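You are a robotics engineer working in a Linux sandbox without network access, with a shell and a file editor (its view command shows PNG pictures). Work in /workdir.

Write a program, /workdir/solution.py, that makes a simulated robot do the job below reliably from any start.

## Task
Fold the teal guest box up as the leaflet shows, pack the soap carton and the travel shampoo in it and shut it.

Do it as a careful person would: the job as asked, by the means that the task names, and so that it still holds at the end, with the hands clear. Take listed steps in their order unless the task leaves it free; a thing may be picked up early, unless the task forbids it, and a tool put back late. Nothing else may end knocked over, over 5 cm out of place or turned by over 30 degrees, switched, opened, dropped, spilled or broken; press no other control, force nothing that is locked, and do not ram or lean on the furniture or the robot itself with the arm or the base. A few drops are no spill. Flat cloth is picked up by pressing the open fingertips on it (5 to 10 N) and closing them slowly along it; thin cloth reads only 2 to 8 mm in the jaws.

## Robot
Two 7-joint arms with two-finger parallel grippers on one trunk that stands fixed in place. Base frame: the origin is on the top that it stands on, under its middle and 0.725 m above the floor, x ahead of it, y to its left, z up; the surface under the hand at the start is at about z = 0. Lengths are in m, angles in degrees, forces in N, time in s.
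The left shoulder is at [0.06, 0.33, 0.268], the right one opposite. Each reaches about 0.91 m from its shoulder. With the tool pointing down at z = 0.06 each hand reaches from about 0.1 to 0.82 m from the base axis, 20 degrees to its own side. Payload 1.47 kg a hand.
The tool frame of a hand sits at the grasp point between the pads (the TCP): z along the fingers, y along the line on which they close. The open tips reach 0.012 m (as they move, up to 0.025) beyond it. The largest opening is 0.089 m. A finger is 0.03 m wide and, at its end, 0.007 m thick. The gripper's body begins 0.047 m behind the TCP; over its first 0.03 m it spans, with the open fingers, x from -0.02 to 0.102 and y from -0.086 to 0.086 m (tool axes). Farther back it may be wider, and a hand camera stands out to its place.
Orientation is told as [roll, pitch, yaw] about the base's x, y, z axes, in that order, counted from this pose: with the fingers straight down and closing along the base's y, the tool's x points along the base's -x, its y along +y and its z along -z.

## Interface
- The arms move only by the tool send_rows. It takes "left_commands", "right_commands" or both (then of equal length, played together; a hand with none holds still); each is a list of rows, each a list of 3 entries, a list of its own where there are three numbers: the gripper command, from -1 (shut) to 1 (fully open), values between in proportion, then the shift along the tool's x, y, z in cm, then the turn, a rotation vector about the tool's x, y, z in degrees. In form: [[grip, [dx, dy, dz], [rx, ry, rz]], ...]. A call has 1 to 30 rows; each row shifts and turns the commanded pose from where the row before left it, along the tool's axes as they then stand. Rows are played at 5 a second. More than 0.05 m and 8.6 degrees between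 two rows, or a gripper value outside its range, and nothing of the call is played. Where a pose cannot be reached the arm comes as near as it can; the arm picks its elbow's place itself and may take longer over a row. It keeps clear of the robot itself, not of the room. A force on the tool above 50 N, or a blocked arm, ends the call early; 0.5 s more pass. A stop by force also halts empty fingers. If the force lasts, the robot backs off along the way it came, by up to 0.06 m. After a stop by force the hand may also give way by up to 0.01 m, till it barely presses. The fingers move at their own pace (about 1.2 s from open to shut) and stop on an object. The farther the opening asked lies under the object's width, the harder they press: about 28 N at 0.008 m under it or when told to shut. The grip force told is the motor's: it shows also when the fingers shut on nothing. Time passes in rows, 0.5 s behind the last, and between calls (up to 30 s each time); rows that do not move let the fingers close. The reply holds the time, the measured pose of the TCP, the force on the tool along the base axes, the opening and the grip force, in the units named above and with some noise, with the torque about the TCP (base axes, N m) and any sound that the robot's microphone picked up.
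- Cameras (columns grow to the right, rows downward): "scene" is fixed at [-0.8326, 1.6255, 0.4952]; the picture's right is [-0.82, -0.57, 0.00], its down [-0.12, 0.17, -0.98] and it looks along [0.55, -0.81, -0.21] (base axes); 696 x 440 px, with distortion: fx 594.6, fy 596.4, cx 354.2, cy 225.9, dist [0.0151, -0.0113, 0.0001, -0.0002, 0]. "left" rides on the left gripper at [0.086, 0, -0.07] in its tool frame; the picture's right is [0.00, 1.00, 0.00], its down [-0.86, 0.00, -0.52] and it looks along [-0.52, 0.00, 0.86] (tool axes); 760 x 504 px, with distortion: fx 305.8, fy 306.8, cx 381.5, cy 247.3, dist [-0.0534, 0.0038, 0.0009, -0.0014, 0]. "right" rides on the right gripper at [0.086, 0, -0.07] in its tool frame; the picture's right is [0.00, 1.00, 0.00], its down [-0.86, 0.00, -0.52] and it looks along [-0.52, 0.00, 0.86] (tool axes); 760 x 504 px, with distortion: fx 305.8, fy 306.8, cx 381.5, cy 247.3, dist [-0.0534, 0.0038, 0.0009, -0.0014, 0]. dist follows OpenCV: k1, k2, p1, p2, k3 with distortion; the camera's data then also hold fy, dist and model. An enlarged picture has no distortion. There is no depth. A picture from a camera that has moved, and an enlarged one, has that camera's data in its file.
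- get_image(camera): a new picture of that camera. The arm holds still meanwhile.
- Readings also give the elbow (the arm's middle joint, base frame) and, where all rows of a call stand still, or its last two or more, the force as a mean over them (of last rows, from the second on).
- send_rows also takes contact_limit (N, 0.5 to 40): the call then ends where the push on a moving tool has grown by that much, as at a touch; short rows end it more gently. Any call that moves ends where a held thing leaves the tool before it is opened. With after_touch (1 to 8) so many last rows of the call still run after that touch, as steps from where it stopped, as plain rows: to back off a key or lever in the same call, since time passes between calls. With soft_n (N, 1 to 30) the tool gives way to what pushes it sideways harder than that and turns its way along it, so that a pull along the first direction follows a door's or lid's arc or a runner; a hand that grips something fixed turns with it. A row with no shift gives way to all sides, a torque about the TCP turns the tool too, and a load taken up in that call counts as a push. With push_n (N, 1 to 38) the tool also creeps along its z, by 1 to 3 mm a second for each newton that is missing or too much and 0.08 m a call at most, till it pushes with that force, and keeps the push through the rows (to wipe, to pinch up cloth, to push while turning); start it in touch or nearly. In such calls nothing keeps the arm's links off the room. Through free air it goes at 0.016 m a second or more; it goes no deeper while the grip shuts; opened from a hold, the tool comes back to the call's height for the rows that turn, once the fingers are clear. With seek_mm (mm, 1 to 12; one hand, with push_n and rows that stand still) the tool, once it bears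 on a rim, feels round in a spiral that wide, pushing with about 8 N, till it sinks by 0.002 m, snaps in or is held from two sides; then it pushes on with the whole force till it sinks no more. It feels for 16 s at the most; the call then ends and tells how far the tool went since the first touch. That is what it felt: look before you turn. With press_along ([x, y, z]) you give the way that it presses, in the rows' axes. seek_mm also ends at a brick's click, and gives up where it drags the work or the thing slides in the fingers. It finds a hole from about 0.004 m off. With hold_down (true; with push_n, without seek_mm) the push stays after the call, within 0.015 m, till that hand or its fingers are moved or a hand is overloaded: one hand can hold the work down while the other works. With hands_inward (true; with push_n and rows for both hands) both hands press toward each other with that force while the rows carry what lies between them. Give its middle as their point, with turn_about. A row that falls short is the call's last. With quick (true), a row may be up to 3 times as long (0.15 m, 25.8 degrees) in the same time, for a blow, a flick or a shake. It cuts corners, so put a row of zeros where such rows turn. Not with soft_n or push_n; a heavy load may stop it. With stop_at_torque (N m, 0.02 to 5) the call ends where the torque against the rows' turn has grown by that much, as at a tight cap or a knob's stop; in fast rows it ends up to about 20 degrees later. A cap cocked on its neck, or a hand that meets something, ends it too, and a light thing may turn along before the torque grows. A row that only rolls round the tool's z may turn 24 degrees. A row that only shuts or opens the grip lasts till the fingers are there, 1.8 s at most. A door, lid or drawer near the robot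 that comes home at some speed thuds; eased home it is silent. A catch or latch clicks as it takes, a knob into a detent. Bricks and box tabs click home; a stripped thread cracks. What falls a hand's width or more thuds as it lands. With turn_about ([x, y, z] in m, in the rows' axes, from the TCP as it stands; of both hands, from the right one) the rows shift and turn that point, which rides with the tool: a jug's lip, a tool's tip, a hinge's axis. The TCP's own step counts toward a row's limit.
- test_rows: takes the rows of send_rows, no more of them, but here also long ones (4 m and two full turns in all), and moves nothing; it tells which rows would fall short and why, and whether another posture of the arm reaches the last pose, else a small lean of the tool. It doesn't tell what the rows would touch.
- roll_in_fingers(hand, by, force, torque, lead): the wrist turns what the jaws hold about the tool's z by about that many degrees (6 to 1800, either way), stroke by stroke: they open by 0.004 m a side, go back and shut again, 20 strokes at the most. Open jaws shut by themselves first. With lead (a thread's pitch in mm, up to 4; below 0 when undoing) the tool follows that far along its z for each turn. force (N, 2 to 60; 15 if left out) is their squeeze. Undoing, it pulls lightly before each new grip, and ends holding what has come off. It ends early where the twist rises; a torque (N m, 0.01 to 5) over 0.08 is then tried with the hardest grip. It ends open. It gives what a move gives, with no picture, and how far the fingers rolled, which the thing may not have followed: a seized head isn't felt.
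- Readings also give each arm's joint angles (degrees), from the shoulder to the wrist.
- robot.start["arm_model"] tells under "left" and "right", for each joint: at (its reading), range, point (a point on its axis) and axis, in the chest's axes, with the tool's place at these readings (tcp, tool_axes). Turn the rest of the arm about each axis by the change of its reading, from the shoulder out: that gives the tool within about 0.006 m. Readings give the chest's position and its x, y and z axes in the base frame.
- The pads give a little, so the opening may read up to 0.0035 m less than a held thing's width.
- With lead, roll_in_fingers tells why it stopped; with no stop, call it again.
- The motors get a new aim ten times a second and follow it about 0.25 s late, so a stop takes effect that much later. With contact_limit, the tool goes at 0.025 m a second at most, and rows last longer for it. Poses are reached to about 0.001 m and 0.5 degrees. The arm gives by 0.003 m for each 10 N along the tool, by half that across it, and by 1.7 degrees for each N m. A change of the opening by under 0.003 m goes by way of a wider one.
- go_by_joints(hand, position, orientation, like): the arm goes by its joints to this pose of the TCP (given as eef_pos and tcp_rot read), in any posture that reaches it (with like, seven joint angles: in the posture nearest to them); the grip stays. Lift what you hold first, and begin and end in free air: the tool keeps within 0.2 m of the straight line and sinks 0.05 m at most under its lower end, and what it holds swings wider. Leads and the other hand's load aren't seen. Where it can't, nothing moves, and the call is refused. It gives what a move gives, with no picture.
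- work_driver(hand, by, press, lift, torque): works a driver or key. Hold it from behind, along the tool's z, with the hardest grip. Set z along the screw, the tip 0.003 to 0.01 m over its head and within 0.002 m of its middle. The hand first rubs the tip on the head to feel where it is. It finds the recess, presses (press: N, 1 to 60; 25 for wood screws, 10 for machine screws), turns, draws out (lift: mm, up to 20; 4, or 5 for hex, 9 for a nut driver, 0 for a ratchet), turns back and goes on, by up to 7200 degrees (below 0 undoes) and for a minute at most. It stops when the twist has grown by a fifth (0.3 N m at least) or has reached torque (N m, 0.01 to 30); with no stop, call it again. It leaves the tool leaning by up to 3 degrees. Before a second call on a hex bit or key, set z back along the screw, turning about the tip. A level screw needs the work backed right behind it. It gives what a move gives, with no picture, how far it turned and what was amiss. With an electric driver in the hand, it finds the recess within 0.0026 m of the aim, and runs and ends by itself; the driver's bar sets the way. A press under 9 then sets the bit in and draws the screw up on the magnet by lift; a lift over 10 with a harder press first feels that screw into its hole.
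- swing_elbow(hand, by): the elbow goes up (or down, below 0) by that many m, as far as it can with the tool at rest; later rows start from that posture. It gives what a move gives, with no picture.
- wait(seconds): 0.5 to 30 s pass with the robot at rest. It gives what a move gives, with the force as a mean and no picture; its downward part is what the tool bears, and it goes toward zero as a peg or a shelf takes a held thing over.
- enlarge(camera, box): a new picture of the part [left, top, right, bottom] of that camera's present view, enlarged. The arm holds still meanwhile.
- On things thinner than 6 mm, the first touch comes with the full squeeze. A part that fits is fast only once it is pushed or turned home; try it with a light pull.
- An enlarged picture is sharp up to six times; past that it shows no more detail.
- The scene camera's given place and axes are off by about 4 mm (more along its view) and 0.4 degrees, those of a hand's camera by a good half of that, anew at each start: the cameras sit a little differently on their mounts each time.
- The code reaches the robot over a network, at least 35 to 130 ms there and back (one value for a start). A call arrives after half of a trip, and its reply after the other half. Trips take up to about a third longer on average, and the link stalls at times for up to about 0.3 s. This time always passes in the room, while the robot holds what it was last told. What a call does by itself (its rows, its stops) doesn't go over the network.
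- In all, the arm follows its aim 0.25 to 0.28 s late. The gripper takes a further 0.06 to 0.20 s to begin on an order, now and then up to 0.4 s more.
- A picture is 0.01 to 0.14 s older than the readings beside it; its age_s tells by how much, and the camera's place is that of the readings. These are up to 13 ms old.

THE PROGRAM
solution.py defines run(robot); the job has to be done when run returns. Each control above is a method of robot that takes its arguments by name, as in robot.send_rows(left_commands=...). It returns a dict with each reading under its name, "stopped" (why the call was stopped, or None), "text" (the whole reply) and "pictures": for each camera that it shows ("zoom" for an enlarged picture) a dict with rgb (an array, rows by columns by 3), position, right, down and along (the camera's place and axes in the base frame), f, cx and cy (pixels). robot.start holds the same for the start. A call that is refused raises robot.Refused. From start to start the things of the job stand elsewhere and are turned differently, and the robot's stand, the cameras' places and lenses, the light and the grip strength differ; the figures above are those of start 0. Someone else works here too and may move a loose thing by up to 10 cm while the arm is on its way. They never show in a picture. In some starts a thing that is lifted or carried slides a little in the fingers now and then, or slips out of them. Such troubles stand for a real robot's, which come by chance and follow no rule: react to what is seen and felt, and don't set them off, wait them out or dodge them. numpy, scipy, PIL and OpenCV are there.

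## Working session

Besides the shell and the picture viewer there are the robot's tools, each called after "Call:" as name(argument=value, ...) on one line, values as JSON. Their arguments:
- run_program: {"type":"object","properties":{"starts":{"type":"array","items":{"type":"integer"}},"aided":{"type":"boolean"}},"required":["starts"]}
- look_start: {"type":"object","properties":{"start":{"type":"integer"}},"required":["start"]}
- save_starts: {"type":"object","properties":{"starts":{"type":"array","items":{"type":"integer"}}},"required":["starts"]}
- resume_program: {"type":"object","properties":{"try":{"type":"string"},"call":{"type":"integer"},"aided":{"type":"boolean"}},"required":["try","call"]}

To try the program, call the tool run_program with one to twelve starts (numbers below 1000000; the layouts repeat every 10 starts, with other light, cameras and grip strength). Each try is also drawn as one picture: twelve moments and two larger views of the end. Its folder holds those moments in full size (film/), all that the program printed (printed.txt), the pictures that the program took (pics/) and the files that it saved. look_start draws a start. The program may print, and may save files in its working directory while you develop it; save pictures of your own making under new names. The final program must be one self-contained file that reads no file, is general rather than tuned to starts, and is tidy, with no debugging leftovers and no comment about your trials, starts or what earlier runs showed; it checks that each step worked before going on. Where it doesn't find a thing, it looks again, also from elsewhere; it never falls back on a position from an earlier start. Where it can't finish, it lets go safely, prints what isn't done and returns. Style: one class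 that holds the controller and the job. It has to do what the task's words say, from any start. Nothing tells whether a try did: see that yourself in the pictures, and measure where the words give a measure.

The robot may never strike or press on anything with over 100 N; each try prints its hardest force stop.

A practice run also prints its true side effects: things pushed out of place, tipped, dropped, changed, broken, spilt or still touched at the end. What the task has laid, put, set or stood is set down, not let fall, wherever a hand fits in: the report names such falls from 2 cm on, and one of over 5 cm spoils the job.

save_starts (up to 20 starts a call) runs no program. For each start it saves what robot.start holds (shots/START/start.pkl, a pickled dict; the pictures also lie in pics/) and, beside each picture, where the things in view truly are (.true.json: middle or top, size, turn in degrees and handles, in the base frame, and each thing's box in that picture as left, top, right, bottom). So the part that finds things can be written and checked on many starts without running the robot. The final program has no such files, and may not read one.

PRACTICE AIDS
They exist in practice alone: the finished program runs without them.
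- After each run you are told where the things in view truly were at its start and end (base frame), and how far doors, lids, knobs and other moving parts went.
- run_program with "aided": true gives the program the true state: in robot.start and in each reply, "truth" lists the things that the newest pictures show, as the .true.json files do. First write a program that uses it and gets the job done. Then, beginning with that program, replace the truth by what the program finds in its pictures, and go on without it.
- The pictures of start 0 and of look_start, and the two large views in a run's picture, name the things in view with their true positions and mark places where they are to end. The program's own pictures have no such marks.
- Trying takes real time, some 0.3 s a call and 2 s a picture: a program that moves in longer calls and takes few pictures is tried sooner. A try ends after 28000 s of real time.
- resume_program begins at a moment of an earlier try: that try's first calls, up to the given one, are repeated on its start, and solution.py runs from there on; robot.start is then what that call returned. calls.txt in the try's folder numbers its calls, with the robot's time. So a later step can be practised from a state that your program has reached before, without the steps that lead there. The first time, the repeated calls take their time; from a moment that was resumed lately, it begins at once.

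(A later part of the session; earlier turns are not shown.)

Call:
run_program(starts=[500,501,502,503,504,505,506,507,508,509,514,511], aided=true)

```text
start 500: the program ran to its end; ended at 843 s after 474 calls; force stops 0; side effects: none; picture: runs/048_start500/film.png
truly, at the start (base frame, m): teal guest box middle [0.079, 0.174, 0.001], turned -95.0 degrees; soap carton middle [0.087, 0.579, 0.012], turned -83.0 degrees; teal guest box inside top [0.083, 0.173, 0.002], turned -95.0 degrees; travel shampoo middle [0.196, -0.111, 0.011], turned 179.0 degrees; teal guest box tuck flap middle [0.335, 0.153, 0.001], turned to -0.0 degrees (shut 90.0, open 0.0); teal guest box right lid wing middle [0.246, 0.056, 0.001], turned to 0.0 degrees (shut 90.0, open 0.0); leaflet middle [0.484, 0.3, 0.133], turned -74.0 degrees; teal guest box lid middle [0.252, 0.16, 0.001], turned to -0.0 degrees (shut 90.0, open 0.0); teal guest box right back ear middle [0.155, 0.053, 0.001], turned to 0.0 degrees (shut 90.0, open 0.0); teal guest box left lid wing middle [0.262, 0.264, 0.001], turned to 0.0 degrees (shut 90.0, open 0.0); teal guest box back wall middle [0.166, 0.167, 0.001], turned to -0.0 degrees (shut 90.0, open 0.0)
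truly, at the end (base frame, m): teal guest box middle [0.269, 0.114, 0.001], turned 177.0 degrees; teal guest box lid middle [0.268, 0.11, 0.057], turned to 95.6 degrees (shut 90.0, open 0.0); teal guest box back wall middle [0.265, 0.054, 0.03], turned to 86.4 degrees (shut 90.0, open 0.0); teal guest box left wall top middle [0.357, 0.109, 0.059], turned to 88.3 degrees (shut 90.0, open 0.0); teal guest box front wall middle [0.272, 0.174, 0.03], turned to 87.3 degrees (shut 90.0, open 0.0); teal guest box tuck flap middle [0.272, 0.169, 0.029], turned to 83.4 degrees (shut 90.0, open 0.0); teal guest box left back ear middle [0.355, 0.075, 0.03], turned to 89.5 degrees (shut 90.0, open 0.0); teal guest box left lid wing middle [0.35, 0.106, 0.035], turned to 90.5 degrees (shut 90.0, open 0.0); teal guest box left inner wall middle [0.354, 0.109, 0.031], turned to 91.0 degrees (shut 90.0, open 0.0); teal guest box right wall top middle [0.18, 0.12, 0.059], turned to 89.3 degrees (shut 90.0, open 0.0); teal guest box left outer wall middle [0.359, 0.109, 0.03], turned to 89.5 degrees (shut 90.0, open 0.0); leaflet middle [0.484, 0.3, 0.133], turned -74.0 degrees; teal guest box right inner wall middle [0.183, 0.12, 0.031], turned to 90.0 degrees (shut 90.0, open 0.0); teal guest box right outer wall middle [0.178, 0.12, 0.03], turned to 89.5 degrees (shut 90.0, open 0.0)
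truly, parts that move: teal guest box tuck flap turns from 90 (shut) to 0 (open) degrees: -0 at the start, -1.3 to 106.5 on the way, 83.4 at the end; teal guest box right lid wing turns from 90 (shut) to 0 (open) degrees: 0 at the start, 0 to 172 on the way, 90.6 at the end; teal guest box lid turns from 90 (shut) to 0 (open) degrees: -0 at the start, -48.9 to 95.6 on the way, 95.6 at the end; teal guest box right back ear turns from 90 (shut) to 0 (open) degrees: 0 at the start, 0 to 162.3 on the way, 89.5 at the end; teal guest box left lid wing turns from 90 (shut) to 0 (open) degrees: 0 at the start, 0 to 172 on the way, 90.5 at the end; teal guest box back wall turns from 90 (shut) to 0 (open) degrees: -0 at the start, -0.3 to 88.7 on the way, 86.4 at the end; teal guest box right inner wall turns from 90 (shut) to 0 (open) degrees: 0 at the start, 0 to 105.8 on the way, 90 at the end; teal guest box right wall top turns from 90 (shut) to 0 (open) degrees: 0 at the start, -3.4 to 97 on the way, 89.3 at the end
[290 509s] stroke_down<roll_side<lock_side l p=[0.  4.6, 25.9] w=6.4 j=[ 36  -5   8 160   1  25  41]  heard: click, click
[307 550s] stroke_down<roll_side<lock_side r p=[ 0 =6.5 O=[ 1 -1  2] j=[-23   5  70 153 -11  26  59]  heard: click, click
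Looking again: the shampoo has slipped from the fingers.
Looking again: the box does not look as it should.
The box is folded, packed and shut.

start 501: the program ran to its end; ended at 708 s after 382 calls; force stops 0; side effects: none; picture: runs/048_start501/film.png
truly, at the start (base frame, m): teal guest box middle [0.199, 0.208, 0.001], turned 73.0 degrees; soap carton middle [0.16, -0.071, 0.012], turned 161.0 degrees; teal guest box inside top [0.195, 0.209, 0.002], turned 73.0 degrees; travel shampoo middle [0.102, 0.669, 0.011], turned 112.0 degrees; teal guest box right front ear middle [0.315, 0.292, 0.001], turned to -0.0 degrees (shut 90.0, open 0.0); teal guest box right inner wall middle [0.253, 0.382, 0.001], turned to 0.0 degrees (shut 90.0, open 0.0); teal guest box right wall top middle [0.244, 0.353, 0.001], turned to 0.0 degrees (shut 90.0, open 0.0); teal guest box right outer wall middle [0.234, 0.323, 0.001], turned to -0.0 degrees (shut 90.0, open 0.0); teal guest box left front ear middle [0.246, 0.074, 0.001], turned to -0.0 degrees (shut 90.0, open 0.0); teal guest box front wall middle [0.282, 0.182, 0.001], turned to 0.0 degrees (shut 90.0, open 0.0); teal guest box right back ear middle [0.151, 0.343, 0.001], turned to 0.0 degrees (shut 90.0, open 0.0); teal guest box back wall middle [0.115, 0.234, 0.001], turned to -0.0 degrees (shut 90.0, open 0.0); teal guest box left outer wall middle [0.163, 0.094, 0.001], turned to -0.0 degrees (shut 90.0, open 0.0); teal guest box left wall top middle [0.153, 0.064, 0.001], turned to 0.0 degrees (shut 90.0, open 0.0); teal guest box left inner wall middle [0.144, 0.034, 0.001], turned to 0.0 degrees (shut 90.0, open 0.0)
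truly, at the end (base frame, m): teal guest box middle [0.271, 0.115, 0.001], turned 175.0 degrees; teal guest box lid middle [0.27, 0.112, 0.057], turned to 94.1 degrees (shut 90.0, open 0.0); teal guest box back wall middle [0.266, 0.055, 0.03], turned to 88.0 degrees (shut 90.0, open 0.0); teal guest box left wall top middle [0.359, 0.108, 0.059], turned to 88.3 degrees (shut 90.0, open 0.0); teal guest box front wall middle [0.275, 0.175, 0.03], turned to 87.0 degrees (shut 90.0, open 0.0); teal guest box tuck flap middle [0.275, 0.17, 0.029], turned to 85.2 degrees (shut 90.0, open 0.0); teal guest box left back ear middle [0.356, 0.074, 0.029], turned to 89.5 degrees (shut 90.0, open 0.0); teal guest box left lid wing middle [0.352, 0.106, 0.035], turned to 91.0 degrees (shut 90.0, open 0.0); teal guest box left inner wall middle [0.356, 0.108, 0.031], turned to 91.0 degrees (shut 90.0, open 0.0); teal guest box right wall top middle [0.182, 0.122, 0.059], turned to 88.1 degrees (shut 90.0, open 0.0); teal guest box left outer wall middle [0.361, 0.108, 0.03], turned to 89.5 degrees (shut 90.0, open 0.0); teal guest box right inner wall middle [0.185, 0.122, 0.031], turned to 91.2 degrees (shut 90.0, open 0.0); teal guest box right outer wall middle [0.18, 0.122, 0.03], turned to 89.5 degrees (shut 90.0, open 0.0)
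truly, parts that move: teal guest box right front ear turns from 90 (shut) to 0 (open) degrees: -0 at the start, -72.1 to 172 on the way, 89.5 at the end; teal guest box right inner wall turns from 90 (shut) to 0 (open) degrees: 0 at the start, 0 to 105.6 on the way, 91.2 at the end; teal guest box right wall top turns from 90 (shut) to 0 (open) degrees: 0 at the start, -3.5 to 94.9 on the way, 88.1 at the end; teal guest box right outer wall turns from 90 (shut) to 0 (open) degrees: -0 at the start, -0 to 91.2 on the way, 89.5 at the end; teal guest box left front ear turns from 90 (shut) to 0 (open) degrees: -0 at the start, -72.1 to 167.4 on the way, 89.5 at the end; teal guest box front wall turns from 90 (shut) to 0 (open) degrees: 0 at the start, 0 to 162.1 on the way, 87 at the end; teal guest box right back ear turns from 90 (shut) to 0 (open) degrees: 0 at the start, 0 to 163.1 on the way, 89.5 at the end; teal guest box back wall turns from 90 (shut) to 0 (open) degrees: -0 at the start, -0 to 88.9 on the way, 88 at the end
[257 469s] stroke_down<roll_side<lock_side l p=[0. =6.4 O=[ 0 -1  3] j=[ 30  -4  13 160   2  24  40]  heard: click, click
[274 511s] stroke_down<roll_side<lock_side r p=[ 0 =6.3 O=[-2  0 14] j=[-22   7  68 153 -16  26  62]  heard: click, click
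The box is folded, packed and shut.

start 502: the program ran to its end; ended at 712 s after 391 calls; force stops 0; side effects: none; picture: runs/048_start502/film.png
truly, at the start (base frame, m): teal guest box middle [0.145, 0.098, 0.001], turned 108.0 degrees; soap carton middle [0.165, -0.169, 0.012], turned -92.0 degrees; teal guest box inside top [0.141, 0.097, 0.002], turned 108.0 degrees; travel shampoo middle [0.163, 0.458, 0.011], turned -7.0 degrees; teal guest box left front ear middle [0.262, 0.016, 0.001], turned to -0.0 degrees (shut 90.0, open 0.0); teal guest box front wall middle [0.227, 0.125, 0.001], turned to 0.0 degrees (shut 90.0, open 0.0); teal guest box left outer wall middle [0.182, -0.016, 0.001], turned to -0.0 degrees (shut 90.0, open 0.0); teal guest box left wall top middle [0.191, -0.046, 0.001], turned to -0.0 degrees (shut 90.0, open 0.0); teal guest box left inner wall middle [0.201, -0.075, 0.001], turned to 0.0 degrees (shut 90.0, open 0.0); teal guest box right front ear middle [0.191, 0.233, 0.001], turned to -0.0 degrees (shut 90.0, open 0.0); teal guest box left back ear middle [0.098, -0.037, 0.001], turned to 0.0 degrees (shut 90.0, open 0.0); teal guest box right outer wall middle [0.107, 0.212, 0.001], turned to -0.0 degrees (shut 90.0, open 0.0); teal guest box back wall middle [0.061, 0.071, 0.001], turned to -0.0 degrees (shut 90.0, open 0.0); teal guest box right wall top middle [0.098, 0.242, 0.001], turned to 0.0 degrees (shut 90.0, open 0.0)
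truly, at the end (base frame, m): teal guest box middle [0.27, 0.113, 0.001], turned 176.0 degrees; teal guest box lid middle [0.27, 0.11, 0.057], turned to 94.2 degrees (shut 90.0, open 0.0); teal guest box back wall middle [0.265, 0.053, 0.03], turned to 87.9 degrees (shut 90.0, open 0.0); teal guest box left wall top middle [0.358, 0.106, 0.059], turned to 88.8 degrees (shut 90.0, open 0.0); teal guest box front wall middle [0.274, 0.172, 0.03], turned to 87.8 degrees (shut 90.0, open 0.0); teal guest box left back ear middle [0.356, 0.072, 0.029], turned to 89.5 degrees (shut 90.0, open 0.0); teal guest box tuck flap middle [0.274, 0.168, 0.029], turned to 85.0 degrees (shut 90.0, open 0.0); teal guest box left lid wing middle [0.352, 0.104, 0.035], turned to 90.6 degrees (shut 90.0, open 0.0); teal guest box left inner wall middle [0.356, 0.106, 0.031], turned to 90.5 degrees (shut 90.0, open 0.0); teal guest box right wall top middle [0.181, 0.12, 0.059], turned to 88.5 degrees (shut 90.0, open 0.0); teal guest box left outer wall middle [0.361, 0.106, 0.03], turned to 89.5 degrees (shut 90.0, open 0.0); teal guest box right inner wall middle [0.184, 0.119, 0.031], turned to 90.8 degrees (shut 90.0, open 0.0); teal guest box right outer wall middle [0.179, 0.12, 0.03], turned to 89.5 degrees (shut 90.0, open 0.0)
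truly, parts that move: teal guest box left front ear turns from 90 (shut) to 0 (open) degrees: -0 at the start, -65.3 to 171 on the way, 89.5 at the end; teal guest box front wall turns from 90 (shut) to 0 (open) degrees: 0 at the start, 0 to 159.7 on the way, 87.8 at the end; teal guest box left outer wall turns from 90 (shut) to 0 (open) degrees: -0 at the start, -0 to 90.5 on the way, 89.5 at the end; teal guest box left wall top turns from 90 (shut) to 0 (open) degrees: -0 at the start, -3.4 to 100.4 on the way, 88.8 at the end; teal guest box left inner wall turns from 90 (shut) to 0 (open) degrees: 0 at the start, 0 to 103.3 on the way, 90.5 at the end; teal guest box right front ear turns from 90 (shut) to 0 (open) degrees: -0 at the start, -65.3 to 165.5 on the way, 89.5 at the end; teal guest box left back ear turns from 90 (shut) to 0 (open) degrees: 0 at the start, 0 to 160.9 on the way, 89.5 at the end; teal guest box right outer wall turns from 90 (shut) to 0 (open) degrees: -0 at the start, -0.1 to 91.2 on the way, 89.5 at the end
[247 459s] stroke_down<roll_side<lock_side l p=[0. =6.8 O=[ 1 -2  0] j=[ 31  -4  12 160   2  24  40]  heard: click, click
[265 500s] stroke_down<roll_side<lock_side r p=[ 0 =6.4 O=[-2  1 15] j=[-24   6  70 153 -14  26  62]  heard: click, click
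The box is folded, packed and shut.

start 503: the program ran to its end; ended at 868 s after 527 calls; force stops 2, the hardest at 50 N; side effects: none; picture: runs/048_start503/film.png
truly, at the start (base frame, m): teal guest box middle [0.128, -0.163, 0.001], turned -92.0 degrees; soap carton middle [0.096, 0.171, 0.012], turned 100.0 degrees; teal guest box inside top [0.132, -0.163, 0.002], turned -92.0 degrees; travel shampoo middle [0.166, -0.51, 0.011], turned -158.0 degrees; leaflet middle [0.517, -0.159, 0.133], turned -93.0 degrees; teal guest box tuck flap middle [0.385, -0.173, 0.001], turned to -0.0 degrees (shut 90.0, open 0.0); teal guest box left lid wing middle [0.307, -0.066, 0.001], turned to 0.0 degrees (shut 90.0, open 0.0); teal guest box lid middle [0.301, -0.17, 0.001], turned to -0.0 degrees (shut 90.0, open 0.0); teal guest box left back ear middle [0.218, -0.052, 0.001], turned to 0.0 degrees (shut 90.0, open 0.0); teal guest box right lid wing middle [0.299, -0.274, 0.001], turned to 0.0 degrees (shut 90.0, open 0.0); teal guest box back wall middle [0.215, -0.167, 0.001], turned to -0.0 degrees (shut 90.0, open 0.0); teal guest box right back ear middle [0.209, -0.281, 0.001], turned to 0.0 degrees (shut 90.0, open 0.0); teal guest box left outer wall middle [0.132, -0.043, 0.001], turned to -0.0 degrees (shut 90.0, open 0.0); teal guest box left wall top middle [0.134, -0.012, 0.001], turned to 0.0 degrees (shut 90.0, open 0.0); teal guest box left inner wall middle [0.135, 0.019, 0.001], turned to 0.0 degrees (shut 90.0, open 0.0)
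truly, at the end (base frame, m): teal guest box middle [0.269, -0.116, 0.001], turned 5.0 degrees; teal guest box lid middle [0.269, -0.113, 0.057], turned to 94.2 degrees (shut 90.0, open 0.0); teal guest box back wall middle [0.264, -0.057, 0.03], turned to 87.8 degrees (shut 90.0, open 0.0); teal guest box right wall top middle [0.358, -0.108, 0.059], turned to 87.2 degrees (shut 90.0, open 0.0); teal guest box front wall middle [0.274, -0.176, 0.03], turned to 87.3 degrees (shut 90.0, open 0.0); teal guest box right back ear middle [0.354, -0.074, 0.029], turned to 89.5 degrees (shut 90.0, open 0.0); teal guest box tuck flap middle [0.274, -0.171, 0.029], turned to 85.0 degrees (shut 90.0, open 0.0); teal guest box right lid wing middle [0.351, -0.106, 0.035], turned to 89.6 degrees (shut 90.0, open 0.0); teal guest box right inner wall middle [0.355, -0.108, 0.031], turned to 92.1 degrees (shut 90.0, open 0.0); teal guest box right outer wall middle [0.36, -0.108, 0.03], turned to 89.5 degrees (shut 90.0, open 0.0); teal guest box left wall top middle [0.181, -0.124, 0.059], turned to 86.8 degrees (shut 90.0, open 0.0); teal guest box left lid wing middle [0.187, -0.121, 0.035], turned to 90.6 degrees (shut 90.0, open 0.0); teal guest box left inner wall middle [0.184, -0.124, 0.031], turned to 92.4 degrees (shut 90.0, open 0.0); teal guest box left outer wall middle [0.178, -0.124, 0.03], turned to 89.5 degrees (shut 90.0, open 0.0); leaflet middle [0.517, -0.159, 0.133], turned -93.0 degrees
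truly, parts that move: teal guest box tuck flap turns from 90 (shut) to 0 (open) degrees: -0 at the start, -1.3 to 106 on the way, 85 at the end; teal guest box left lid wing turns from 90 (shut) to 0 (open) degrees: 0 at the start, 0 to 172 on the way, 90.6 at the end; teal guest box lid turns from 90 (shut) to 0 (open) degrees: -0 at the start, -49.1 to 94.2 on the way, 94.2 at the end; teal guest box left back ear turns from 90 (shut) to 0 (open) degrees: 0 at the start, 0 to 161.9 on the way, 89.5 at the end; teal guest box right lid wing turns from 90 (shut) to 0 (open) degrees: 0 at the start, 0 to 172 on the way, 89.6 at the end; teal guest box back wall turns from 90 (shut) to 0 (open) degrees: -0 at the start, -0.1 to 89.1 on the way, 87.8 at the end; teal guest box right back ear turns from 90 (shut) to 0 (open) degrees: 0 at the start, 0 to 161.5 on the way, 89.5 at the end; teal guest box left outer wall turns from 90 (shut) to 0 (open) degrees: -0 at the start, -0.1 to 91.4 on the way, 89.5 at the end
[25 30s] travel<pick<move_away r p=[0.11  0.132 0. 4: the arm would meet the other arm; short by 0.009 m and 5.0 degrees)
Looking again: the right arm did not get where it was sent.
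[222 329s] touch_down<lever<fold_flap l p=[ 0.286  00] row 3 (left hand): the force on the tool passed its limit at 50 N 
[308 466s] touch_down<lever<fold_flap r p=[ 0.291  3] row 3 (right hand): the force on the tool passed its limit at 50 N 
Looking again: the box does not look as it should.
[403 643s] stroke_down<roll_side<lock_side r p=[ 0 -4.8, 16.3] w=6.4 j=[ 32  -5  12 161   2  24  42]  heard: click, click
[420 684s] stroke_down<roll_side<lock_side l p=[0. =6.4 O=[-2 -2 14] j=[-23   7  70 153 -16  26  62]  heard: click, click
The box is folded, packed and shut.

start 504: the program ran to its end; ended at 799 s after 448 calls; force stops 1, the hardest at 52 N; side effects: none; picture: runs/048_start504/film.png
truly, at the start (base frame, m): teal guest box middle [0.18, 0.03, 0.001], turned 27.0 degrees; soap carton middle [0.208, 0.438, 0.012], turned -126.0 degrees; teal guest box inside top [0.178, 0.033, 0.002], turned 27.0 degrees; travel shampoo middle [0.084, -0.207, 0.011], turned 169.0 degrees; teal guest box right front ear middle [0.32, 0.004, 0.001], turned to -0.0 degrees (shut 90.0, open 0.0); teal guest box right inner wall middle [0.342, 0.111, 0.001], turned to 0.0 degrees (shut 90.0, open 0.0); teal guest box right wall top middle [0.315, 0.098, 0.001], turned to 0.0 degrees (shut 90.0, open 0.0); leaflet middle [0.454, 0.299, 0.133], turned -80.0 degrees; teal guest box right outer wall middle [0.287, 0.084, 0.001], turned to -0.0 degrees (shut 90.0, open 0.0); teal guest box front wall middle [0.219, -0.048, 0.001], turned to 0.0 degrees (shut 90.0, open 0.0); teal guest box right back ear middle [0.243, 0.158, 0.001], turned to 0.0 degrees (shut 90.0, open 0.0); teal guest box back wall middle [0.14, 0.108, 0.001], turned to -0.0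 degrees (shut 90.0, open 0.0); teal guest box right lid wing middle [0.194, 0.234, 0.001], turned to 0.0 degrees (shut 90.0, open 0.0)
truly, at the end (base frame, m): teal guest box middle [0.27, 0.116, 0.001], turned 176.0 degrees; teal guest box lid middle [0.27, 0.112, 0.057], turned to 94.0 degrees (shut 90.0, open 0.0); teal guest box back wall middle [0.266, 0.056, 0.03], turned to 88.1 degrees (shut 90.0, open 0.0); teal guest box left wall top middle [0.359, 0.109, 0.059], turned to 88.3 degrees (shut 90.0, open 0.0); leaflet middle [0.454, 0.299, 0.133], turned -80.0 degrees; teal guest box front wall middle [0.274, 0.175, 0.03], turned to 87.3 degrees (shut 90.0, open 0.0); teal guest box tuck flap middle [0.274, 0.171, 0.029], turned to 85.3 degrees (shut 90.0, open 0.0); teal guest box left back ear middle [0.356, 0.076, 0.029], turned to 89.5 degrees (shut 90.0, open 0.0); teal guest box left lid wing middle [0.352, 0.108, 0.035], turned to 89.9 degrees (shut 90.0, open 0.0); teal guest box left inner wall middle [0.356, 0.11, 0.031], turned to 91.0 degrees (shut 90.0, open 0.0); teal guest box right wall top middle [0.181, 0.122, 0.059], turned to 89.2 degrees (shut 90.0, open 0.0); teal guest box left outer wall middle [0.361, 0.109, 0.03], turned to 89.5 degrees (shut 90.0, open 0.0); teal guest box right lid wing middle [0.188, 0.119, 0.035], turned to 91.0 degrees (shut 90.0, open 0.0); teal guest box right inner wall middle [0.184, 0.121, 0.031], turned to 90.1 degrees (shut 90.0, open 0.0); teal guest box right outer wall middle [0.179, 0.122, 0.03], turned to 89.5 degrees (shut 90.0, open 0.0)
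truly, parts that move: teal guest box right front ear turns from 90 (shut) to 0 (open) degrees: -0 at the start, -73.4 to 167.8 on the way, 89.5 at the end; teal guest box right inner wall turns from 90 (shut) to 0 (open) degrees: 0 at the start, 0 to 105.7 on the way, 90.1 at the end; teal guest box right wall top turns from 90 (shut) to 0 (open) degrees: 0 at the start, -3 to 100.4 on the way, 89.2 at the end; teal guest box right outer wall turns from 90 (shut) to 0 (open) degrees: -0 at the start, -0.1 to 90.5 on the way, 89.5 at the end; teal guest box front wall turns from 90 (shut) to 0 (open) degrees: 0 at the start, 0 to 163.4 on the way, 87.3 at the end; teal guest box right back ear turns from 90 (shut) to 0 (open) degrees: 0 at the start, 0 to 162.6 on the way, 89.5 at the end; teal guest box back wall turns from 90 (shut) to 0 (open) degrees: -0 at the start, -0.1 to 88.9 on the way, 88.1 at the end; teal guest box right lid wing turns from 90 (shut) to 0 (open) degrees: 0 at the start, 0 to 172 on the way, 91 at the end
Looking again: a finger came down on the shampoo.
[83 132s] fold_flap<crease_once<raise_a_handle r p ] row 29 (right hand): the force on the tool passed its limit at 52 N 
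[296 523s] stroke_down<roll_side<lock_side l p=[0.  2.3, 16.8] w=6.4 j=[ 28  -5  15 161   3  24  39]  heard: click, click
[317 570s] stroke_down<roll_side<lock_side r p=[ 0 ] w=6.0 O=[0 2 4] j=[-15   5  63 152 -12  26  61]  heard: click, click
The box is folded, packed and shut.

start 505: the program ran to its end; ended at 821 s after 455 calls; force stops 0; side effects: none; picture: runs/048_start505/film.png
truly, at the start (base frame, m): teal guest box middle [0.153, -0.119, 0.001], turned -97.0 degrees; soap carton middle [0.199, -0.556, 0.012], turned -81.0 degrees; teal guest box inside top [0.157, -0.12, 0.002], turned -97.0 degrees; travel shampoo middle [0.109, 0.173, 0.011], turned 95.0 degrees; teal guest box left lid wing middle [0.341, -0.039, 0.001], turned to 0.0 degrees (shut 90.0, open 0.0); teal guest box tuck flap middle [0.408, -0.153, 0.001], turned to -0.0 degrees (shut 90.0, open 0.0); teal guest box lid middle [0.325, -0.142, 0.001], turned to -0.0 degrees (shut 90.0, open 0.0); teal guest box left back ear middle [0.253, -0.017, 0.001], turned to 0.0 degrees (shut 90.0, open 0.0); teal guest box back wall middle [0.24, -0.131, 0.001], turned to -0.0 degrees (shut 90.0, open 0.0); teal guest box right lid wing middle [0.314, -0.245, 0.001], turned to 0.0 degrees (shut 90.0, open 0.0); teal guest box left outer wall middle [0.168, 0.0, 0.001], turned to -0.0 degrees (shut 90.0, open 0.0); teal guest box left wall top middle [0.172, 0.031, 0.001], turned to 0.0 degrees (shut 90.0, open 0.0); teal guest box left inner wall middle [0.176, 0.061, 0.001], turned to 0.0 degrees (shut 90.0, open 0.0); teal guest box right back ear middle [0.223, -0.244, 0.001], turned to 0.0 degrees (shut 90.0, open 0.0); teal guest box left front ear middle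 [0.082, 0.005, 0.001], turned to -0.0 degrees (shut 90.0, open 0.0); teal guest box right outer wall middle [0.137, -0.238, 0.001], turned to -0.0 degrees (shut 90.0, open 0.0)
truly, at the end (base frame, m): teal guest box middle [0.27, -0.118, 0.001], turned 4.0 degrees; teal guest box lid middle [0.27, -0.114, 0.057], turned to 94.4 degrees (shut 90.0, open 0.0); teal guest box back wall middle [0.265, -0.058, 0.03], turned to 87.7 degrees (shut 90.0, open 0.0); teal guest box right wall top middle [0.358, -0.111, 0.059], turned to 88.2 degrees (shut 90.0, open 0.0); teal guest box front wall middle [0.274, -0.177, 0.03], turned to 87.5 degrees (shut 90.0, open 0.0); teal guest box tuck flap middle [0.274, -0.173, 0.029], turned to 84.8 degrees (shut 90.0, open 0.0); teal guest box right back ear middle [0.356, -0.078, 0.029], turned to 89.5 degrees (shut 90.0, open 0.0); teal guest box right lid wing middle [0.352, -0.109, 0.035], turned to 89.9 degrees (shut 90.0, open 0.0); teal guest box right inner wall middle [0.356, -0.111, 0.031], turned to 91.1 degrees (shut 90.0, open 0.0); teal guest box left wall top middle [0.181, -0.124, 0.059], turned to 88.5 degrees (shut 90.0, open 0.0); teal guest box right outer wall middle [0.361, -0.111, 0.03], turned to 89.5 degrees (shut 90.0, open 0.0); teal guest box left inner wall middle [0.184, -0.124, 0.031], turned to 90.8 degrees (shut 90.0, open 0.0); teal guest box left outer wall middle [0.179, -0.125, 0.03], turned to 89.5 degrees (shut 90.0, open 0.0)
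truly, parts that move: teal guest box left lid wing turns from 90 (shut) to 0 (open) degrees: 0 at the start, 0 to 172 on the way, 90.8 at the end; teal guest box tuck flap turns from 90 (shut) to 0 (open) degrees: -0 at the start, -1.3 to 106.3 on the way, 84.8 at the end; teal guest box lid turns from 90 (shut) to 0 (open) degrees: -0 at the start, -48.6 to 94.4 on the way, 94.4 at the end; teal guest box left back ear turns from 90 (shut) to 0 (open) degrees: 0 at the start, 0 to 161.6 on the way, 89.5 at the end; teal guest box back wall turns from 90 (shut) to 0 (open) degrees: -0 at the start, -0.6 to 88.6 on the way, 87.7 at the end; teal guest box right lid wing turns from 90 (shut) to 0 (open) degrees: 0 at the start, 0 to 172 on the way, 89.9 at the end; teal guest box left outer wall turns from 90 (shut) to 0 (open) degrees: -0 at the start, -0 to 91.4 on the way, 89.5 at the end; teal guest box left wall top turns from 90 (shut) to 0 (open) degrees: 0 at the start, -3.6 to 97.1 on the way, 88.5 at the end
[299 539s] stroke_down<roll_side<lock_side r p=[ 0 ] w=6.7 O=[0 3 0] j=[ 36  -4   8 160   1  24  42]  heard: click, click
[317 582s] stroke_down<roll_side<lock_side l p=[0. ] w=6.4 O=[0 0 4] j=[-14   4  62 153  -9  25  57]  heard: click, click
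Looking again: the fingers did not take the shampoo squarely.
The box is folded, packed and shut.

start 506: the program ran to its end; ended at 790 s after 455 calls; force stops 0; side effects: none; picture: runs/048_start506/film.png
truly, at the start (base frame, m): teal guest box middle [0.191, -0.068, 0.001], turned 137.0 degrees; teal guest box inside top [0.188, -0.071, 0.002], turned 137.0 degrees; travel shampoo middle [0.064, -0.527, 0.011], turned 125.0 degrees; leaflet middle [0.515, -0.14, 0.133], turned -94.0 degrees; teal guest box left front ear middle [0.333, -0.082, 0.001], turned to -0.0 degrees (shut 90.0, open 0.0); teal guest box left inner wall middle [0.325, -0.192, 0.001], turned to 0.0 degrees (shut 90.0, open 0.0); teal guest box left wall top middle [0.302, -0.171, 0.001], turned to 0.0 degrees (shut 90.0, open 0.0); teal guest box left outer wall middle [0.279, -0.15, 0.001], turned to -0.0 degrees (shut 90.0, open 0.0); teal guest box front wall middle [0.25, -0.004, 0.001], turned to 0.0 degrees (shut 90.0, open 0.0); teal guest box left back ear middle [0.216, -0.209, 0.001], turned to 0.0 degrees (shut 90.0, open 0.0); teal guest box back wall middle [0.131, -0.133, 0.001], turned to -0.0 degrees (shut 90.0, open 0.0); teal guest box right front ear middle [0.165, 0.072, 0.001], turned to -0.0 degrees (shut 90.0, open 0.0); teal guest box left lid wing middle [0.148, -0.268, 0.001], turned to 0.0 degrees (shut 90.0, open 0.0); teal guest box right outer wall middle [0.102, 0.013, 0.001], turned to -0.0 degrees (shut 90.0, open 0.0)
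truly, at the end (base frame, m): teal guest box middle [0.268, -0.115, 0.001], turned 4.0 degrees; teal guest box lid middle [0.267, -0.111, 0.057], turned to 94.7 degrees (shut 90.0, open 0.0); teal guest box back wall middle [0.263, -0.055, 0.03], turned to 87.4 degrees (shut 90.0, open 0.0); teal guest box right wall top middle [0.356, -0.108, 0.059], turned to 87.7 degrees (shut 90.0, open 0.0); teal guest box front wall middle [0.272, -0.174, 0.03], turned to 87.7 degrees (shut 90.0, open 0.0); teal guest box right back ear middle [0.353, -0.074, 0.03], turned to 89.5 degrees (shut 90.0, open 0.0); teal guest box tuck flap middle [0.272, -0.17, 0.029], turned to 84.5 degrees (shut 90.0, open 0.0); teal guest box right lid wing middle [0.349, -0.106, 0.035], turned to 91.2 degrees (shut 90.0, open 0.0); teal guest box right inner wall middle [0.353, -0.108, 0.031], turned to 91.6 degrees (shut 90.0, open 0.0); teal guest box right outer wall middle [0.358, -0.108, 0.03], turned to 89.5 degrees (shut 90.0, open 0.0); teal guest box left wall top middle [0.179, -0.122, 0.059], turned to 87.5 degrees (shut 90.0, open 0.0); teal guest box left lid wing middle [0.185, -0.119, 0.035], turned to 90.2 degrees (shut 90.0, open 0.0); teal guest box left inner wall middle [0.182, -0.122, 0.031], turned to 91.8 degrees (shut 90.0, open 0.0); teal guest box left outer wall middle [0.177, -0.122, 0.03], turned to 89.5 degrees (shut 90.0, open 0.0); leaflet middle [0.515, -0.14, 0.133], turned -94.0 degrees
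truly, parts that move: teal guest box left front ear turns from 90 (shut) to 0 (open) degrees: -0 at the start, -73.3 to 166.5 on the way, 89.5 at the end; teal guest box left inner wall turns from 90 (shut) to 0 (open) degrees: 0 at the start, 0 to 105.6 on the way, 91.8 at the end; teal guest box left wall top turns from 90 (shut) to 0 (open) degrees: 0 at the start, -3.6 to 97 on the way, 87.5 at the end; teal guest box left outer wall turns from 90 (shut) to 0 (open) degrees: -0 at the start, -0.1 to 91.2 on the way, 89.5 at the end; teal guest box front wall turns from 90 (shut) to 0 (open) degrees: 0 at the start, 0 to 163.6 on the way, 87.7 at the end; teal guest box left back ear turns from 90 (shut) to 0 (open) degrees: 0 at the start, 0 to 163 on the way, 89.5 at the end; teal guest box back wall turns from 90 (shut) to 0 (open) degrees: -0 at the start, -0.1 to 89.2 on the way, 87.4 at the end; teal guest box right front ear turns from 90 (shut) to 0 (open) degrees: -0 at the start, -73.3 to 172 on the way, 89.5 at the end
[253 457s] stroke_down<roll_side<lock_side r p=[ 0 -2.0, 16.3] w=6.3 j=[ 29  -4  14 160   2  24  39]  heard: click, click
[270 498s] stroke_down<roll_side<lock_side l p=[0. =6.2 O=[-1  0 15] j=[-22   6  69 153 -14  26  61]  heard: click, click
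Looking again: the left arm did not get where it was sent.
Looking again: the shampoo has slipped from the fingers.
The box is folded, packed and shut.

start 507: the program ran to its end; ended at 775 s after 453 calls; force stops 1, the hardest at 50 N; side effects: none; picture: runs/048_start507/film.png
truly, at the start (base frame, m): teal guest box middle [0.161, -0.031, 0.001], turned 97.0 degrees; soap carton middle [0.205, -0.251, 0.014], turned 101.0 degrees; teal guest box inside top [0.157, -0.031, 0.002], turned 97.0 degrees; travel shampoo middle [0.242, 0.413, 0.011], turned 156.0 degrees; teal guest box left front ear middle [0.26, -0.134, 0.001], turned to -0.0 degrees (shut 90.0, open 0.0); teal guest box front wall middle [0.248, -0.021, 0.001], turned to 0.0 degrees (shut 90.0, open 0.0); teal guest box left inner wall middle [0.182, -0.212, 0.001], turned to -0.0 degrees (shut 90.0, open 0.0); teal guest box left wall top middle [0.178, -0.181, 0.001], turned to -0.0 degrees (shut 90.0, open 0.0); teal guest box right front ear middle [0.233, 0.093, 0.001], turned to -0.0 degrees (shut 90.0, open 0.0); teal guest box left outer wall middle [0.175, -0.15, 0.001], turned to 0.0 degrees (shut 90.0, open 0.0); teal guest box right inner wall middle [0.14, 0.15, 0.001], turned to -0.0 degrees (shut 90.0, open 0.0); teal guest box right wall top middle [0.144, 0.119, 0.001], turned to -0.0 degrees (shut 90.0, open 0.0); teal guest box right outer wall middle [0.147, 0.088, 0.001], turned to -0.0 degrees (shut 90.0, open 0.0); teal guest box left back ear middle [0.089, -0.154, 0.001], turned to -0.0 degrees (shut 90.0, open 0.0)
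truly, at the end (base frame, m): teal guest box middle [0.273, 0.118, 0.001], turned 176.0 degrees; teal guest box lid middle [0.273, 0.114, 0.057], turned to 94.7 degrees (shut 90.0, open 0.0); teal guest box back wall middle [0.269, 0.058, 0.03], turned to 87.3 degrees (shut 90.0, open 0.0); teal guest box left wall top middle [0.362, 0.112, 0.059], turned to 87.5 degrees (shut 90.0, open 0.0); teal guest box front wall middle [0.278, 0.177, 0.03], turned to 87.8 degrees (shut 90.0, open 0.0); teal guest box tuck flap middle [0.277, 0.173, 0.029], turned to 84.4 degrees (shut 90.0, open 0.0); teal guest box left back ear middle [0.36, 0.078, 0.03], turned to 89.5 degrees (shut 90.0, open 0.0); teal guest box left lid wing middle [0.355, 0.11, 0.035], turned to 90.5 degrees (shut 90.0, open 0.0); teal guest box right wall top middle [0.185, 0.124, 0.059], turned to 87.9 degrees (shut 90.0, open 0.0); teal guest box left inner wall middle [0.359, 0.112, 0.031], turned to 91.8 degrees (shut 90.0, open 0.0); teal guest box left outer wall middle [0.364, 0.112, 0.03], turned to 89.5 degrees (shut 90.0, open 0.0); teal guest box right inner wall middle [0.188, 0.124, 0.031], turned to 91.4 degrees (shut 90.0, open 0.0); teal guest box right outer wall middle [0.183, 0.124, 0.03], turned to 89.5 degrees (shut 90.0, open 0.0)
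truly, parts that move: teal guest box left front ear turns from 90 (shut) to 0 (open) degrees: -0 at the start, -72.3 to 166.2 on the way, 89.5 at the end; teal guest box front wall turns from 90 (shut) to 0 (open) degrees: 0 at the start, 0 to 162.3 on the way, 87.8 at the end; teal guest box left inner wall turns from 90 (shut) to 0 (open) degrees: -0 at the start, -0 to 106.6 on the way, 91.8 at the end; teal guest box left wall top turns from 90 (shut) to 0 (open) degrees: -0 at the start, -3.6 to 93.9 on the way, 87.5 at the end; teal guest box right front ear turns from 90 (shut) to 0 (open) degrees: -0 at the start, -72.3 to 172 on the way, 89.5 at the end; teal guest box left outer wall turns from 90 (shut) to 0 (open) degrees: 0 at the start, -0.1 to 90.9 on the way, 89.5 at the end; teal guest box right inner wall turns from 90 (shut) to 0 (open) degrees: -0 at the start, -0 to 124.1 on the way, 91.4 at the end; teal guest box right wall top turns from 90 (shut) to 0 (open) degrees: -0 at the start, -3 to 97.5 on the way, 87.9 at the end
[129 210s] touch_down<lever<fold_flap l p=[ 0.288  01] row 3 (left hand): the force on the tool passed its limit at 50 N 
[270 467s] stroke_down<roll_side<lock_side l p=[0.  6.0, 19.1] w=6.6 j=[-32  -2  78 156   4  24  43]  heard: click, click
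[288 509s] stroke_down<roll_side<lock_side r p=[ 0 ] w=6.3 O=[0 2 4] j=[ 11  -2  36 157   2  25  46]  heard: click, click
Looking again: the box does not look as it should.
The box is folded, packed and shut.

start 508: the program ran to its end; ended at 837 s after 494 calls; force stops 0; side effects: none; picture: runs/048_start508/film.png
truly, at the start (base frame, m): teal guest box middle [0.112, -0.145, 0.001], turned -95.0 degrees; soap carton middle [0.235, 0.243, 0.012], turned -8.0 degrees; teal guest box inside top [0.116, -0.146, 0.002], turned -95.0 degrees; travel shampoo middle [0.197, -0.367, 0.011], turned 52.0 degrees; leaflet middle [0.514, -0.021, 0.133], turned -83.0 degrees; teal guest box left lid wing middle [0.296, -0.057, 0.001], turned to 0.0 degrees (shut 90.0, open 0.0); teal guest box tuck flap middle [0.368, -0.169, 0.001], turned to -0.0 degrees (shut 90.0, open 0.0); teal guest box lid middle [0.285, -0.161, 0.001], turned to -0.0 degrees (shut 90.0, open 0.0); teal guest box left back ear middle [0.208, -0.039, 0.001], turned to 0.0 degrees (shut 90.0, open 0.0); teal guest box back wall middle [0.199, -0.153, 0.001], turned to -0.0 degrees (shut 90.0, open 0.0); teal guest box right lid wing middle [0.277, -0.265, 0.001], turned to 0.0 degrees (shut 90.0, open 0.0); teal guest box left outer wall middle [0.123, -0.026, 0.001], turned to -0.0 degrees (shut 90.0, open 0.0); teal guest box left wall top middle [0.125, 0.006, 0.001], turned to 0.0 degrees (shut 90.0, open 0.0); teal guest box left inner wall middle [0.128, 0.036, 0.001], turned to 0.0 degrees (shut 90.0, open 0.0); teal guest box right back ear middle [0.187, -0.267, 0.001], turned to 0.0 degrees (shut 90.0, open 0.0)
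truly, at the end (base frame, m): teal guest box middle [0.269, -0.114, 0.001], turned 4.0 degrees; teal guest box lid middle [0.269, -0.11, 0.057], turned to 94.3 degrees (shut 90.0, open 0.0); teal guest box back wall middle [0.265, -0.054, 0.03], turned to 87.8 degrees (shut 90.0, open 0.0); teal guest box right wall top middle [0.357, -0.108, 0.059], turned to 89.6 degrees (shut 90.0, open 0.0); teal guest box front wall middle [0.273, -0.173, 0.03], turned to 87.7 degrees (shut 90.0, open 0.0); teal guest box tuck flap middle [0.272, -0.169, 0.029], turned to 84.9 degrees (shut 90.0, open 0.0); teal guest box right back ear middle [0.355, -0.074, 0.029], turned to 89.5 degrees (shut 90.0, open 0.0); teal guest box right lid wing middle [0.351, -0.106, 0.035], turned to 90.5 degrees (shut 90.0, open 0.0); teal guest box right inner wall middle [0.355, -0.108, 0.031], turned to 89.7 degrees (shut 90.0, open 0.0); teal guest box right outer wall middle [0.36, -0.108, 0.03], turned to 89.5 degrees (shut 90.0, open 0.0); teal guest box left wall top middle [0.18, -0.119, 0.059], turned to 88.3 degrees (shut 90.0, open 0.0); teal guest box left lid wing middle [0.186, -0.117, 0.035], turned to 90.0 degrees (shut 90.0, open 0.0); teal guest box left inner wall middle [0.183, -0.119, 0.031], turned to 91.0 degrees (shut 90.0, open 0.0); teal guest box left outer wall middle [0.178, -0.119, 0.03], turned to 89.5 degrees (shut 90.0, open 0.0); leaflet middle [0.514, -0.021, 0.133], turned -83.0 degrees
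truly, parts that move: teal guest box left lid wing turns from 90 (shut) to 0 (open) degrees: 0 at the start, 0 to 172 on the way, 90 at the end; teal guest box tuck flap turns from 90 (shut) to 0 (open) degrees: -0 at the start, -1.3 to 106.1 on the way, 84.9 at the end; teal guest box lid turns from 90 (shut) to 0 (open) degrees: -0 at the start, -50.6 to 94.3 on the way, 94.3 at the end; teal guest box left back ear turns from 90 (shut) to 0 (open) degrees: 0 at the start, 0 to 162.4 on the way, 89.5 at the end; teal guest box back wall turns from 90 (shut) to 0 (open) degrees: -0 at the start, -0.4 to 89.8 on the way, 87.8 at the end; teal guest box right lid wing turns from 90 (shut) to 0 (open) degrees: 0 at the start, 0 to 172 on the way, 90.5 at the end; teal guest box left outer wall turns from 90 (shut) to 0 (open) degrees: -0 at the start, -0 to 90.8 on the way, 89.5 at the end; teal guest box left wall top turns from 90 (shut) to 0 (open) degrees: 0 at the start, -3.7 to 99.3 on the way, 88.3 at the end
[297 521s] stroke_down<roll_side<lock_side r p=[ 0 -4.4, 21.9] w=6.5 j=[ 28  -4  16 159   2  24  42]  heard: click, click
[317 565s] stroke_down<roll_side<lock_side l p=[0.  2.0, 22.9] w=6.4 j=[-10   4  57 152  -8  26  50]  heard: click, click
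Looking again: the shampoo is not where it was.
Looking again: the shampoo is not to be seen where it was.
The box is folded, packed and shut.

start 509: the program ran to its end; ended at 760 s after 406 calls; force stops 0; side effects: none; picture: runs/048_start509/film.png
truly, at the start (base frame, m): teal guest box middle [0.213, 0.253, 0.001], turned 62.0 degrees; soap carton middle [0.031, -0.117, 0.012], turned -87.0 degrees; teal guest box inside top [0.21, 0.255, 0.002], turned 62.0 degrees; travel shampoo middle [0.007, 0.611, 0.011], turned 127.0 degrees; teal guest box left front ear middle [0.235, 0.112, 0.001], turned to -0.0 degrees (shut 90.0, open 0.0); teal guest box front wall middle [0.29, 0.212, 0.001], turned to 0.0 degrees (shut 90.0, open 0.0); teal guest box right lid wing middle [0.108, 0.428, 0.001], turned to 0.0 degrees (shut 90.0, open 0.0)
truly, at the end (base frame, m): teal guest box middle [0.27, 0.113, 0.001], turned 176.0 degrees; teal guest box lid middle [0.27, 0.107, 0.057], turned to 96.8 degrees (shut 90.0, open 0.0); teal guest box back wall middle [0.266, 0.052, 0.03], turned to 85.2 degrees (shut 90.0, open 0.0); teal guest box left wall top middle [0.359, 0.107, 0.059], turned to 88.2 degrees (shut 90.0, open 0.0); teal guest box front wall middle [0.274, 0.172, 0.03], turned to 89.2 degrees (shut 90.0, open 0.0); teal guest box left back ear middle [0.356, 0.072, 0.031], turned to 89.5 degrees (shut 90.0, open 0.0); teal guest box tuck flap middle [0.274, 0.167, 0.029], turned to 82.2 degrees (shut 90.0, open 0.0); teal guest box left lid wing middle [0.352, 0.103, 0.035], turned to 90.9 degrees (shut 90.0, open 0.0); teal guest box left inner wall middle [0.356, 0.107, 0.031], turned to 91.1 degrees (shut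 90.0, open 0.0); teal guest box right wall top middle [0.181, 0.119, 0.059], turned to 88.9 degrees (shut 90.0, open 0.0); teal guest box left outer wall middle [0.361, 0.107, 0.03], turned to 89.5 degrees (shut 90.0, open 0.0); teal guest box right back ear middle [0.179, 0.084, 0.031], turned to 89.5 degrees (shut 90.0, open 0.0); teal guest box right inner wall middle [0.184, 0.119, 0.031], turned to 90.4 degrees (shut 90.0, open 0.0); teal guest box right outer wall middle [0.179, 0.12, 0.03], turned to 89.5 degrees (shut 90.0, open 0.0)
truly, parts that move: teal guest box left front ear turns from 90 (shut) to 0 (open) degrees: -0 at the start, -53.4 to 170 on the way, 89.5 at the end; teal guest box front wall turns from 90 (shut) to 0 (open) degrees: 0 at the start, 0 to 156.4 on the way, 89.2 at the end; teal guest box right lid wing turns from 90 (shut) to 0 (open) degrees: 0 at the start, -1.2 to 172 on the way, 90.5 at the end; teal guest box left inner wall turns from 90 (shut) to 0 (open) degrees: 0 at the start, 0 to 105.9 on the way, 91.1 at the end; teal guest box left wall top turns from 90 (shut) to 0 (open) degrees: 0 at the start, -3.7 to 98.7 on the way, 88.2 at the end; teal guest box left outer wall turns from 90 (shut) to 0 (open) degrees: -0 at the start, -0.1 to 90.5 on the way, 89.5 at the end; teal guest box right front ear turns from 90 (shut) to 0 (open) degrees: -0 at the start, -53.4 to 168.6 on the way, 89.5 at the end; teal guest box right outer wall turns from 90 (shut) to 0 (open) degrees: -0 at the start, -0.1 to 90.9 on the way, 89.5 at the end
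[273 498s] stroke_down<roll_side<lock_side l p=[0.  7.6, 22.3] w=6.8 j=[ 30  -4  14 159   1  25  41]  heard: click, click
[291 542s] stroke_down<roll_side<lock_side r p=[ 0 =6.4 O=[ 0  3 14] j=[-22   6  69 153 -13  26  60]  heard: click, click
The box is folded, packed and shut.

start 514: the program ran to its end; ended at 766 s after 439 calls; force stops 0; side effects: none; picture: runs/048_start514/film.png
truly, at the start (base frame, m): teal guest box middle [0.18, 0.03, 0.001], turned 27.0 degrees; soap carton middle [0.208, 0.438, 0.012], turned -126.0 degrees; teal guest box inside top [0.178, 0.033, 0.002], turned 27.0 degrees; teal guest box right front ear middle [0.32, 0.004, 0.001], turned to -0.0 degrees (shut 90.0, open 0.0); teal guest box right inner wall middle [0.342, 0.111, 0.001], turned to 0.0 degrees (shut 90.0, open 0.0); teal guest box right wall top middle [0.315, 0.098, 0.001], turned to 0.0 degrees (shut 90.0, open 0.0); teal guest box right outer wall middle [0.287, 0.084, 0.001], turned to -0.0 degrees (shut 90.0, open 0.0); teal guest box front wall middle [0.219, -0.048, 0.001], turned to 0.0 degrees (shut 90.0, open 0.0); leaflet middle [0.454, 0.299, 0.133], turned -80.0 degrees; teal guest box right back ear middle [0.243, 0.158, 0.001], turned to 0.0 degrees (shut 90.0, open 0.0)
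truly, at the end (base frame, m): teal guest box middle [0.273, 0.115, 0.001], turned 177.0 degrees; teal guest box lid middle [0.272, 0.111, 0.057], turned to 94.8 degrees (shut 90.0, open 0.0); teal guest box back wall middle [0.269, 0.055, 0.03], turned to 87.3 degrees (shut 90.0, open 0.0); teal guest box left wall top middle [0.361, 0.109, 0.059], turned to 88.2 degrees (shut 90.0, open 0.0); leaflet middle [0.454, 0.299, 0.133], turned -80.0 degrees; teal guest box front wall middle [0.276, 0.174, 0.03], turned to 87.7 degrees (shut 90.0, open 0.0); teal guest box tuck flap middle [0.276, 0.169, 0.029], turned to 84.4 degrees (shut 90.0, open 0.0); teal guest box left back ear middle [0.359, 0.075, 0.03], turned to 89.5 degrees (shut 90.0, open 0.0); teal guest box left lid wing middle [0.355, 0.107, 0.035], turned to 90.5 degrees (shut 90.0, open 0.0); teal guest box right wall top middle [0.184, 0.12, 0.059], turned to 89.3 degrees (shut 90.0, open 0.0); teal guest box left inner wall middle [0.358, 0.109, 0.031], turned to 91.1 degrees (shut 90.0, open 0.0); teal guest box left outer wall middle [0.363, 0.109, 0.03], turned to 89.5 degrees (shut 90.0, open 0.0); teal guest box right lid wing middle [0.19, 0.117, 0.035], turned to 89.8 degrees (shut 90.0, open 0.0); teal guest box right inner wall middle [0.187, 0.12, 0.031], turned to 90.0 degrees (shut 90.0, open 0.0); teal guest box right outer wall middle [0.182, 0.12, 0.03], turned to 89.5 degrees (shut 90.0, open 0.0)
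truly, parts that move: teal guest box right front ear turns from 90 (shut) to 0 (open) degrees: -0 at the start, -13.7 to 172 on the way, 89.5 at the end; teal guest box right inner wall turns from 90 (shut) to 0 (open) degrees: 0 at the start, 0 to 106.2 on the way, 90 at the end; teal guest box right wall top turns from 90 (shut) to 0 (open) degrees: 0 at the start, -3.5 to 99.8 on the way, 89.3 at the end; teal guest box right outer wall turns from 90 (shut) to 0 (open) degrees: -0 at the start, -0.1 to 90.5 on the way, 89.5 at the end; teal guest box front wall turns from 90 (shut) to 0 (open) degrees: 0 at the start, -0.1 to 157.8 on the way, 87.7 at the end; teal guest box right back ear turns from 90 (shut) to 0 (open) degrees: 0 at the start, 0 to 163.6 on the way, 89.5 at the end; teal guest box left front ear turns from 90 (shut) to 0 (open) degrees: -0 at the start, -28.2 to 168.5 on the way, 89.5 at the end; teal guest box left outer wall turns from 90 (shut) to 0 (open) degrees: -0 at the start, -0 to 90.4 on the way, 89.5 at the end
[27 35s] rise<travel<travel r p=[ 0.142 -0.217  0. the arm would meet the robot's body; short by 0.009 m and 0.0 degrees)
Looking again: the right arm did not get where it was sent.
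[296 509s] stroke_down<roll_side<lock_side l p=[0.  2.4, 17.9] w=6.4 j=[ 28  -5  16 160   2  24  42]  heard: click, click
[313 550s] stroke_down<roll_side<lock_side r p=[ 0 =6.4 O=[-2  1 14] j=[-23   7  69 152 -15  27  59]  heard: click, click
The box is folded, packed and shut.

start 511: the program ran to its end; ended at 682 s after 372 calls; force stops 0; side effects: none; picture: runs/048_start511/film.png
truly, at the start (base frame, m): teal guest box middle [0.199, 0.208, 0.001], turned 73.0 degrees; soap carton middle [0.16, -0.071, 0.012], turned 161.0 degrees; teal guest box inside top [0.195, 0.209, 0.002], turned 73.0 degrees; travel shampoo middle [0.102, 0.669, 0.011], turned 112.0 degrees; teal guest box left front ear middle [0.246, 0.074, 0.001], turned to -0.0 degrees (shut 90.0, open 0.0); teal guest box front wall middle [0.282, 0.182, 0.001], turned to 0.0 degrees (shut 90.0, open 0.0); teal guest box left outer wall middle [0.163, 0.094, 0.001], turned to -0.0 degrees (shut 90.0, open 0.0)
truly, at the end (base frame, m): teal guest box middle [0.271, 0.115, 0.001], turned 176.0 degrees; teal guest box lid middle [0.271, 0.11, 0.057], turned to 96.7 degrees (shut 90.0, open 0.0); teal guest box back wall middle [0.267, 0.055, 0.03], turned to 85.3 degrees (shut 90.0, open 0.0); teal guest box left wall top middle [0.36, 0.11, 0.059], turned to 89.1 degrees (shut 90.0, open 0.0); teal guest box front wall middle [0.275, 0.175, 0.03], turned to 87.5 degrees (shut 90.0, open 0.0); teal guest box tuck flap middle [0.274, 0.169, 0.029], turned to 82.2 degrees (shut 90.0, open 0.0); teal guest box left back ear middle [0.357, 0.075, 0.03], turned to 89.5 degrees (shut 90.0, open 0.0); teal guest box left lid wing middle [0.353, 0.106, 0.035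], turned to 90.7 degrees (shut 90.0, open 0.0); teal guest box left inner wall middle [0.357, 0.11, 0.031], turned to 90.2 degrees (shut 90.0, open 0.0); teal guest box right wall top middle [0.182, 0.121, 0.059], turned to 87.7 degrees (shut 90.0, open 0.0); teal guest box left outer wall middle [0.362, 0.11, 0.03], turned to 89.5 degrees (shut 90.0, open 0.0); teal guest box right inner wall middle [0.185, 0.121, 0.031], turned to 91.5 degrees (shut 90.0, open 0.0); teal guest box right outer wall middle [0.18, 0.121, 0.03], turned to 89.5 degrees (shut 90.0, open 0.0)
truly, parts that move: teal guest box left front ear turns from 90 (shut) to 0 (open) degrees: -0 at the start, -41.6 to 170.1 on the way, 89.5 at the end; teal guest box front wall turns from 90 (shut) to 0 (open) degrees: 0 at the start, 0 to 153.5 on the way, 87.5 at the end; teal guest box left outer wall turns from 90 (shut) to 0 (open) degrees: -0 at the start, -0.1 to 91.1 on the way, 89.5 at the end; teal guest box left inner wall turns from 90 (shut) to 0 (open) degrees: 0 at the start, 0 to 106.2 on the way, 90.2 at the end; teal guest box left wall top turns from 90 (shut) to 0 (open) degrees: 0 at the start, -3.2 to 98.3 on the way, 89.1 at the end; teal guest box left back ear turns from 90 (shut) to 0 (open) degrees: 0 at the start, 0 to 161.2 on the way, 89.5 at the end; teal guest box right front ear turns from 90 (shut) to 0 (open) degrees: -0 at the start, -41.6 to 171.5 on the way, 89.5 at the end; teal guest box right outer wall turns from 90 (shut) to 0 (open) degrees: -0 at the start, -0.1 to 90.5 on the way, 89.5 at the end
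[252 453s] stroke_down<roll_side<lock_side l p=[0.  8.6, 19.3] w=6.8 j=[ 33  -4  11 160   1  24  43]  heard: click, click
[269 494s] stroke_down<roll_side<lock_side r p=[ 0 ] w=6.5 O=[0 1 3] j=[-23   6  70 152 -15  26  60]  heard: click, click
The box is folded, packed and shut.
```

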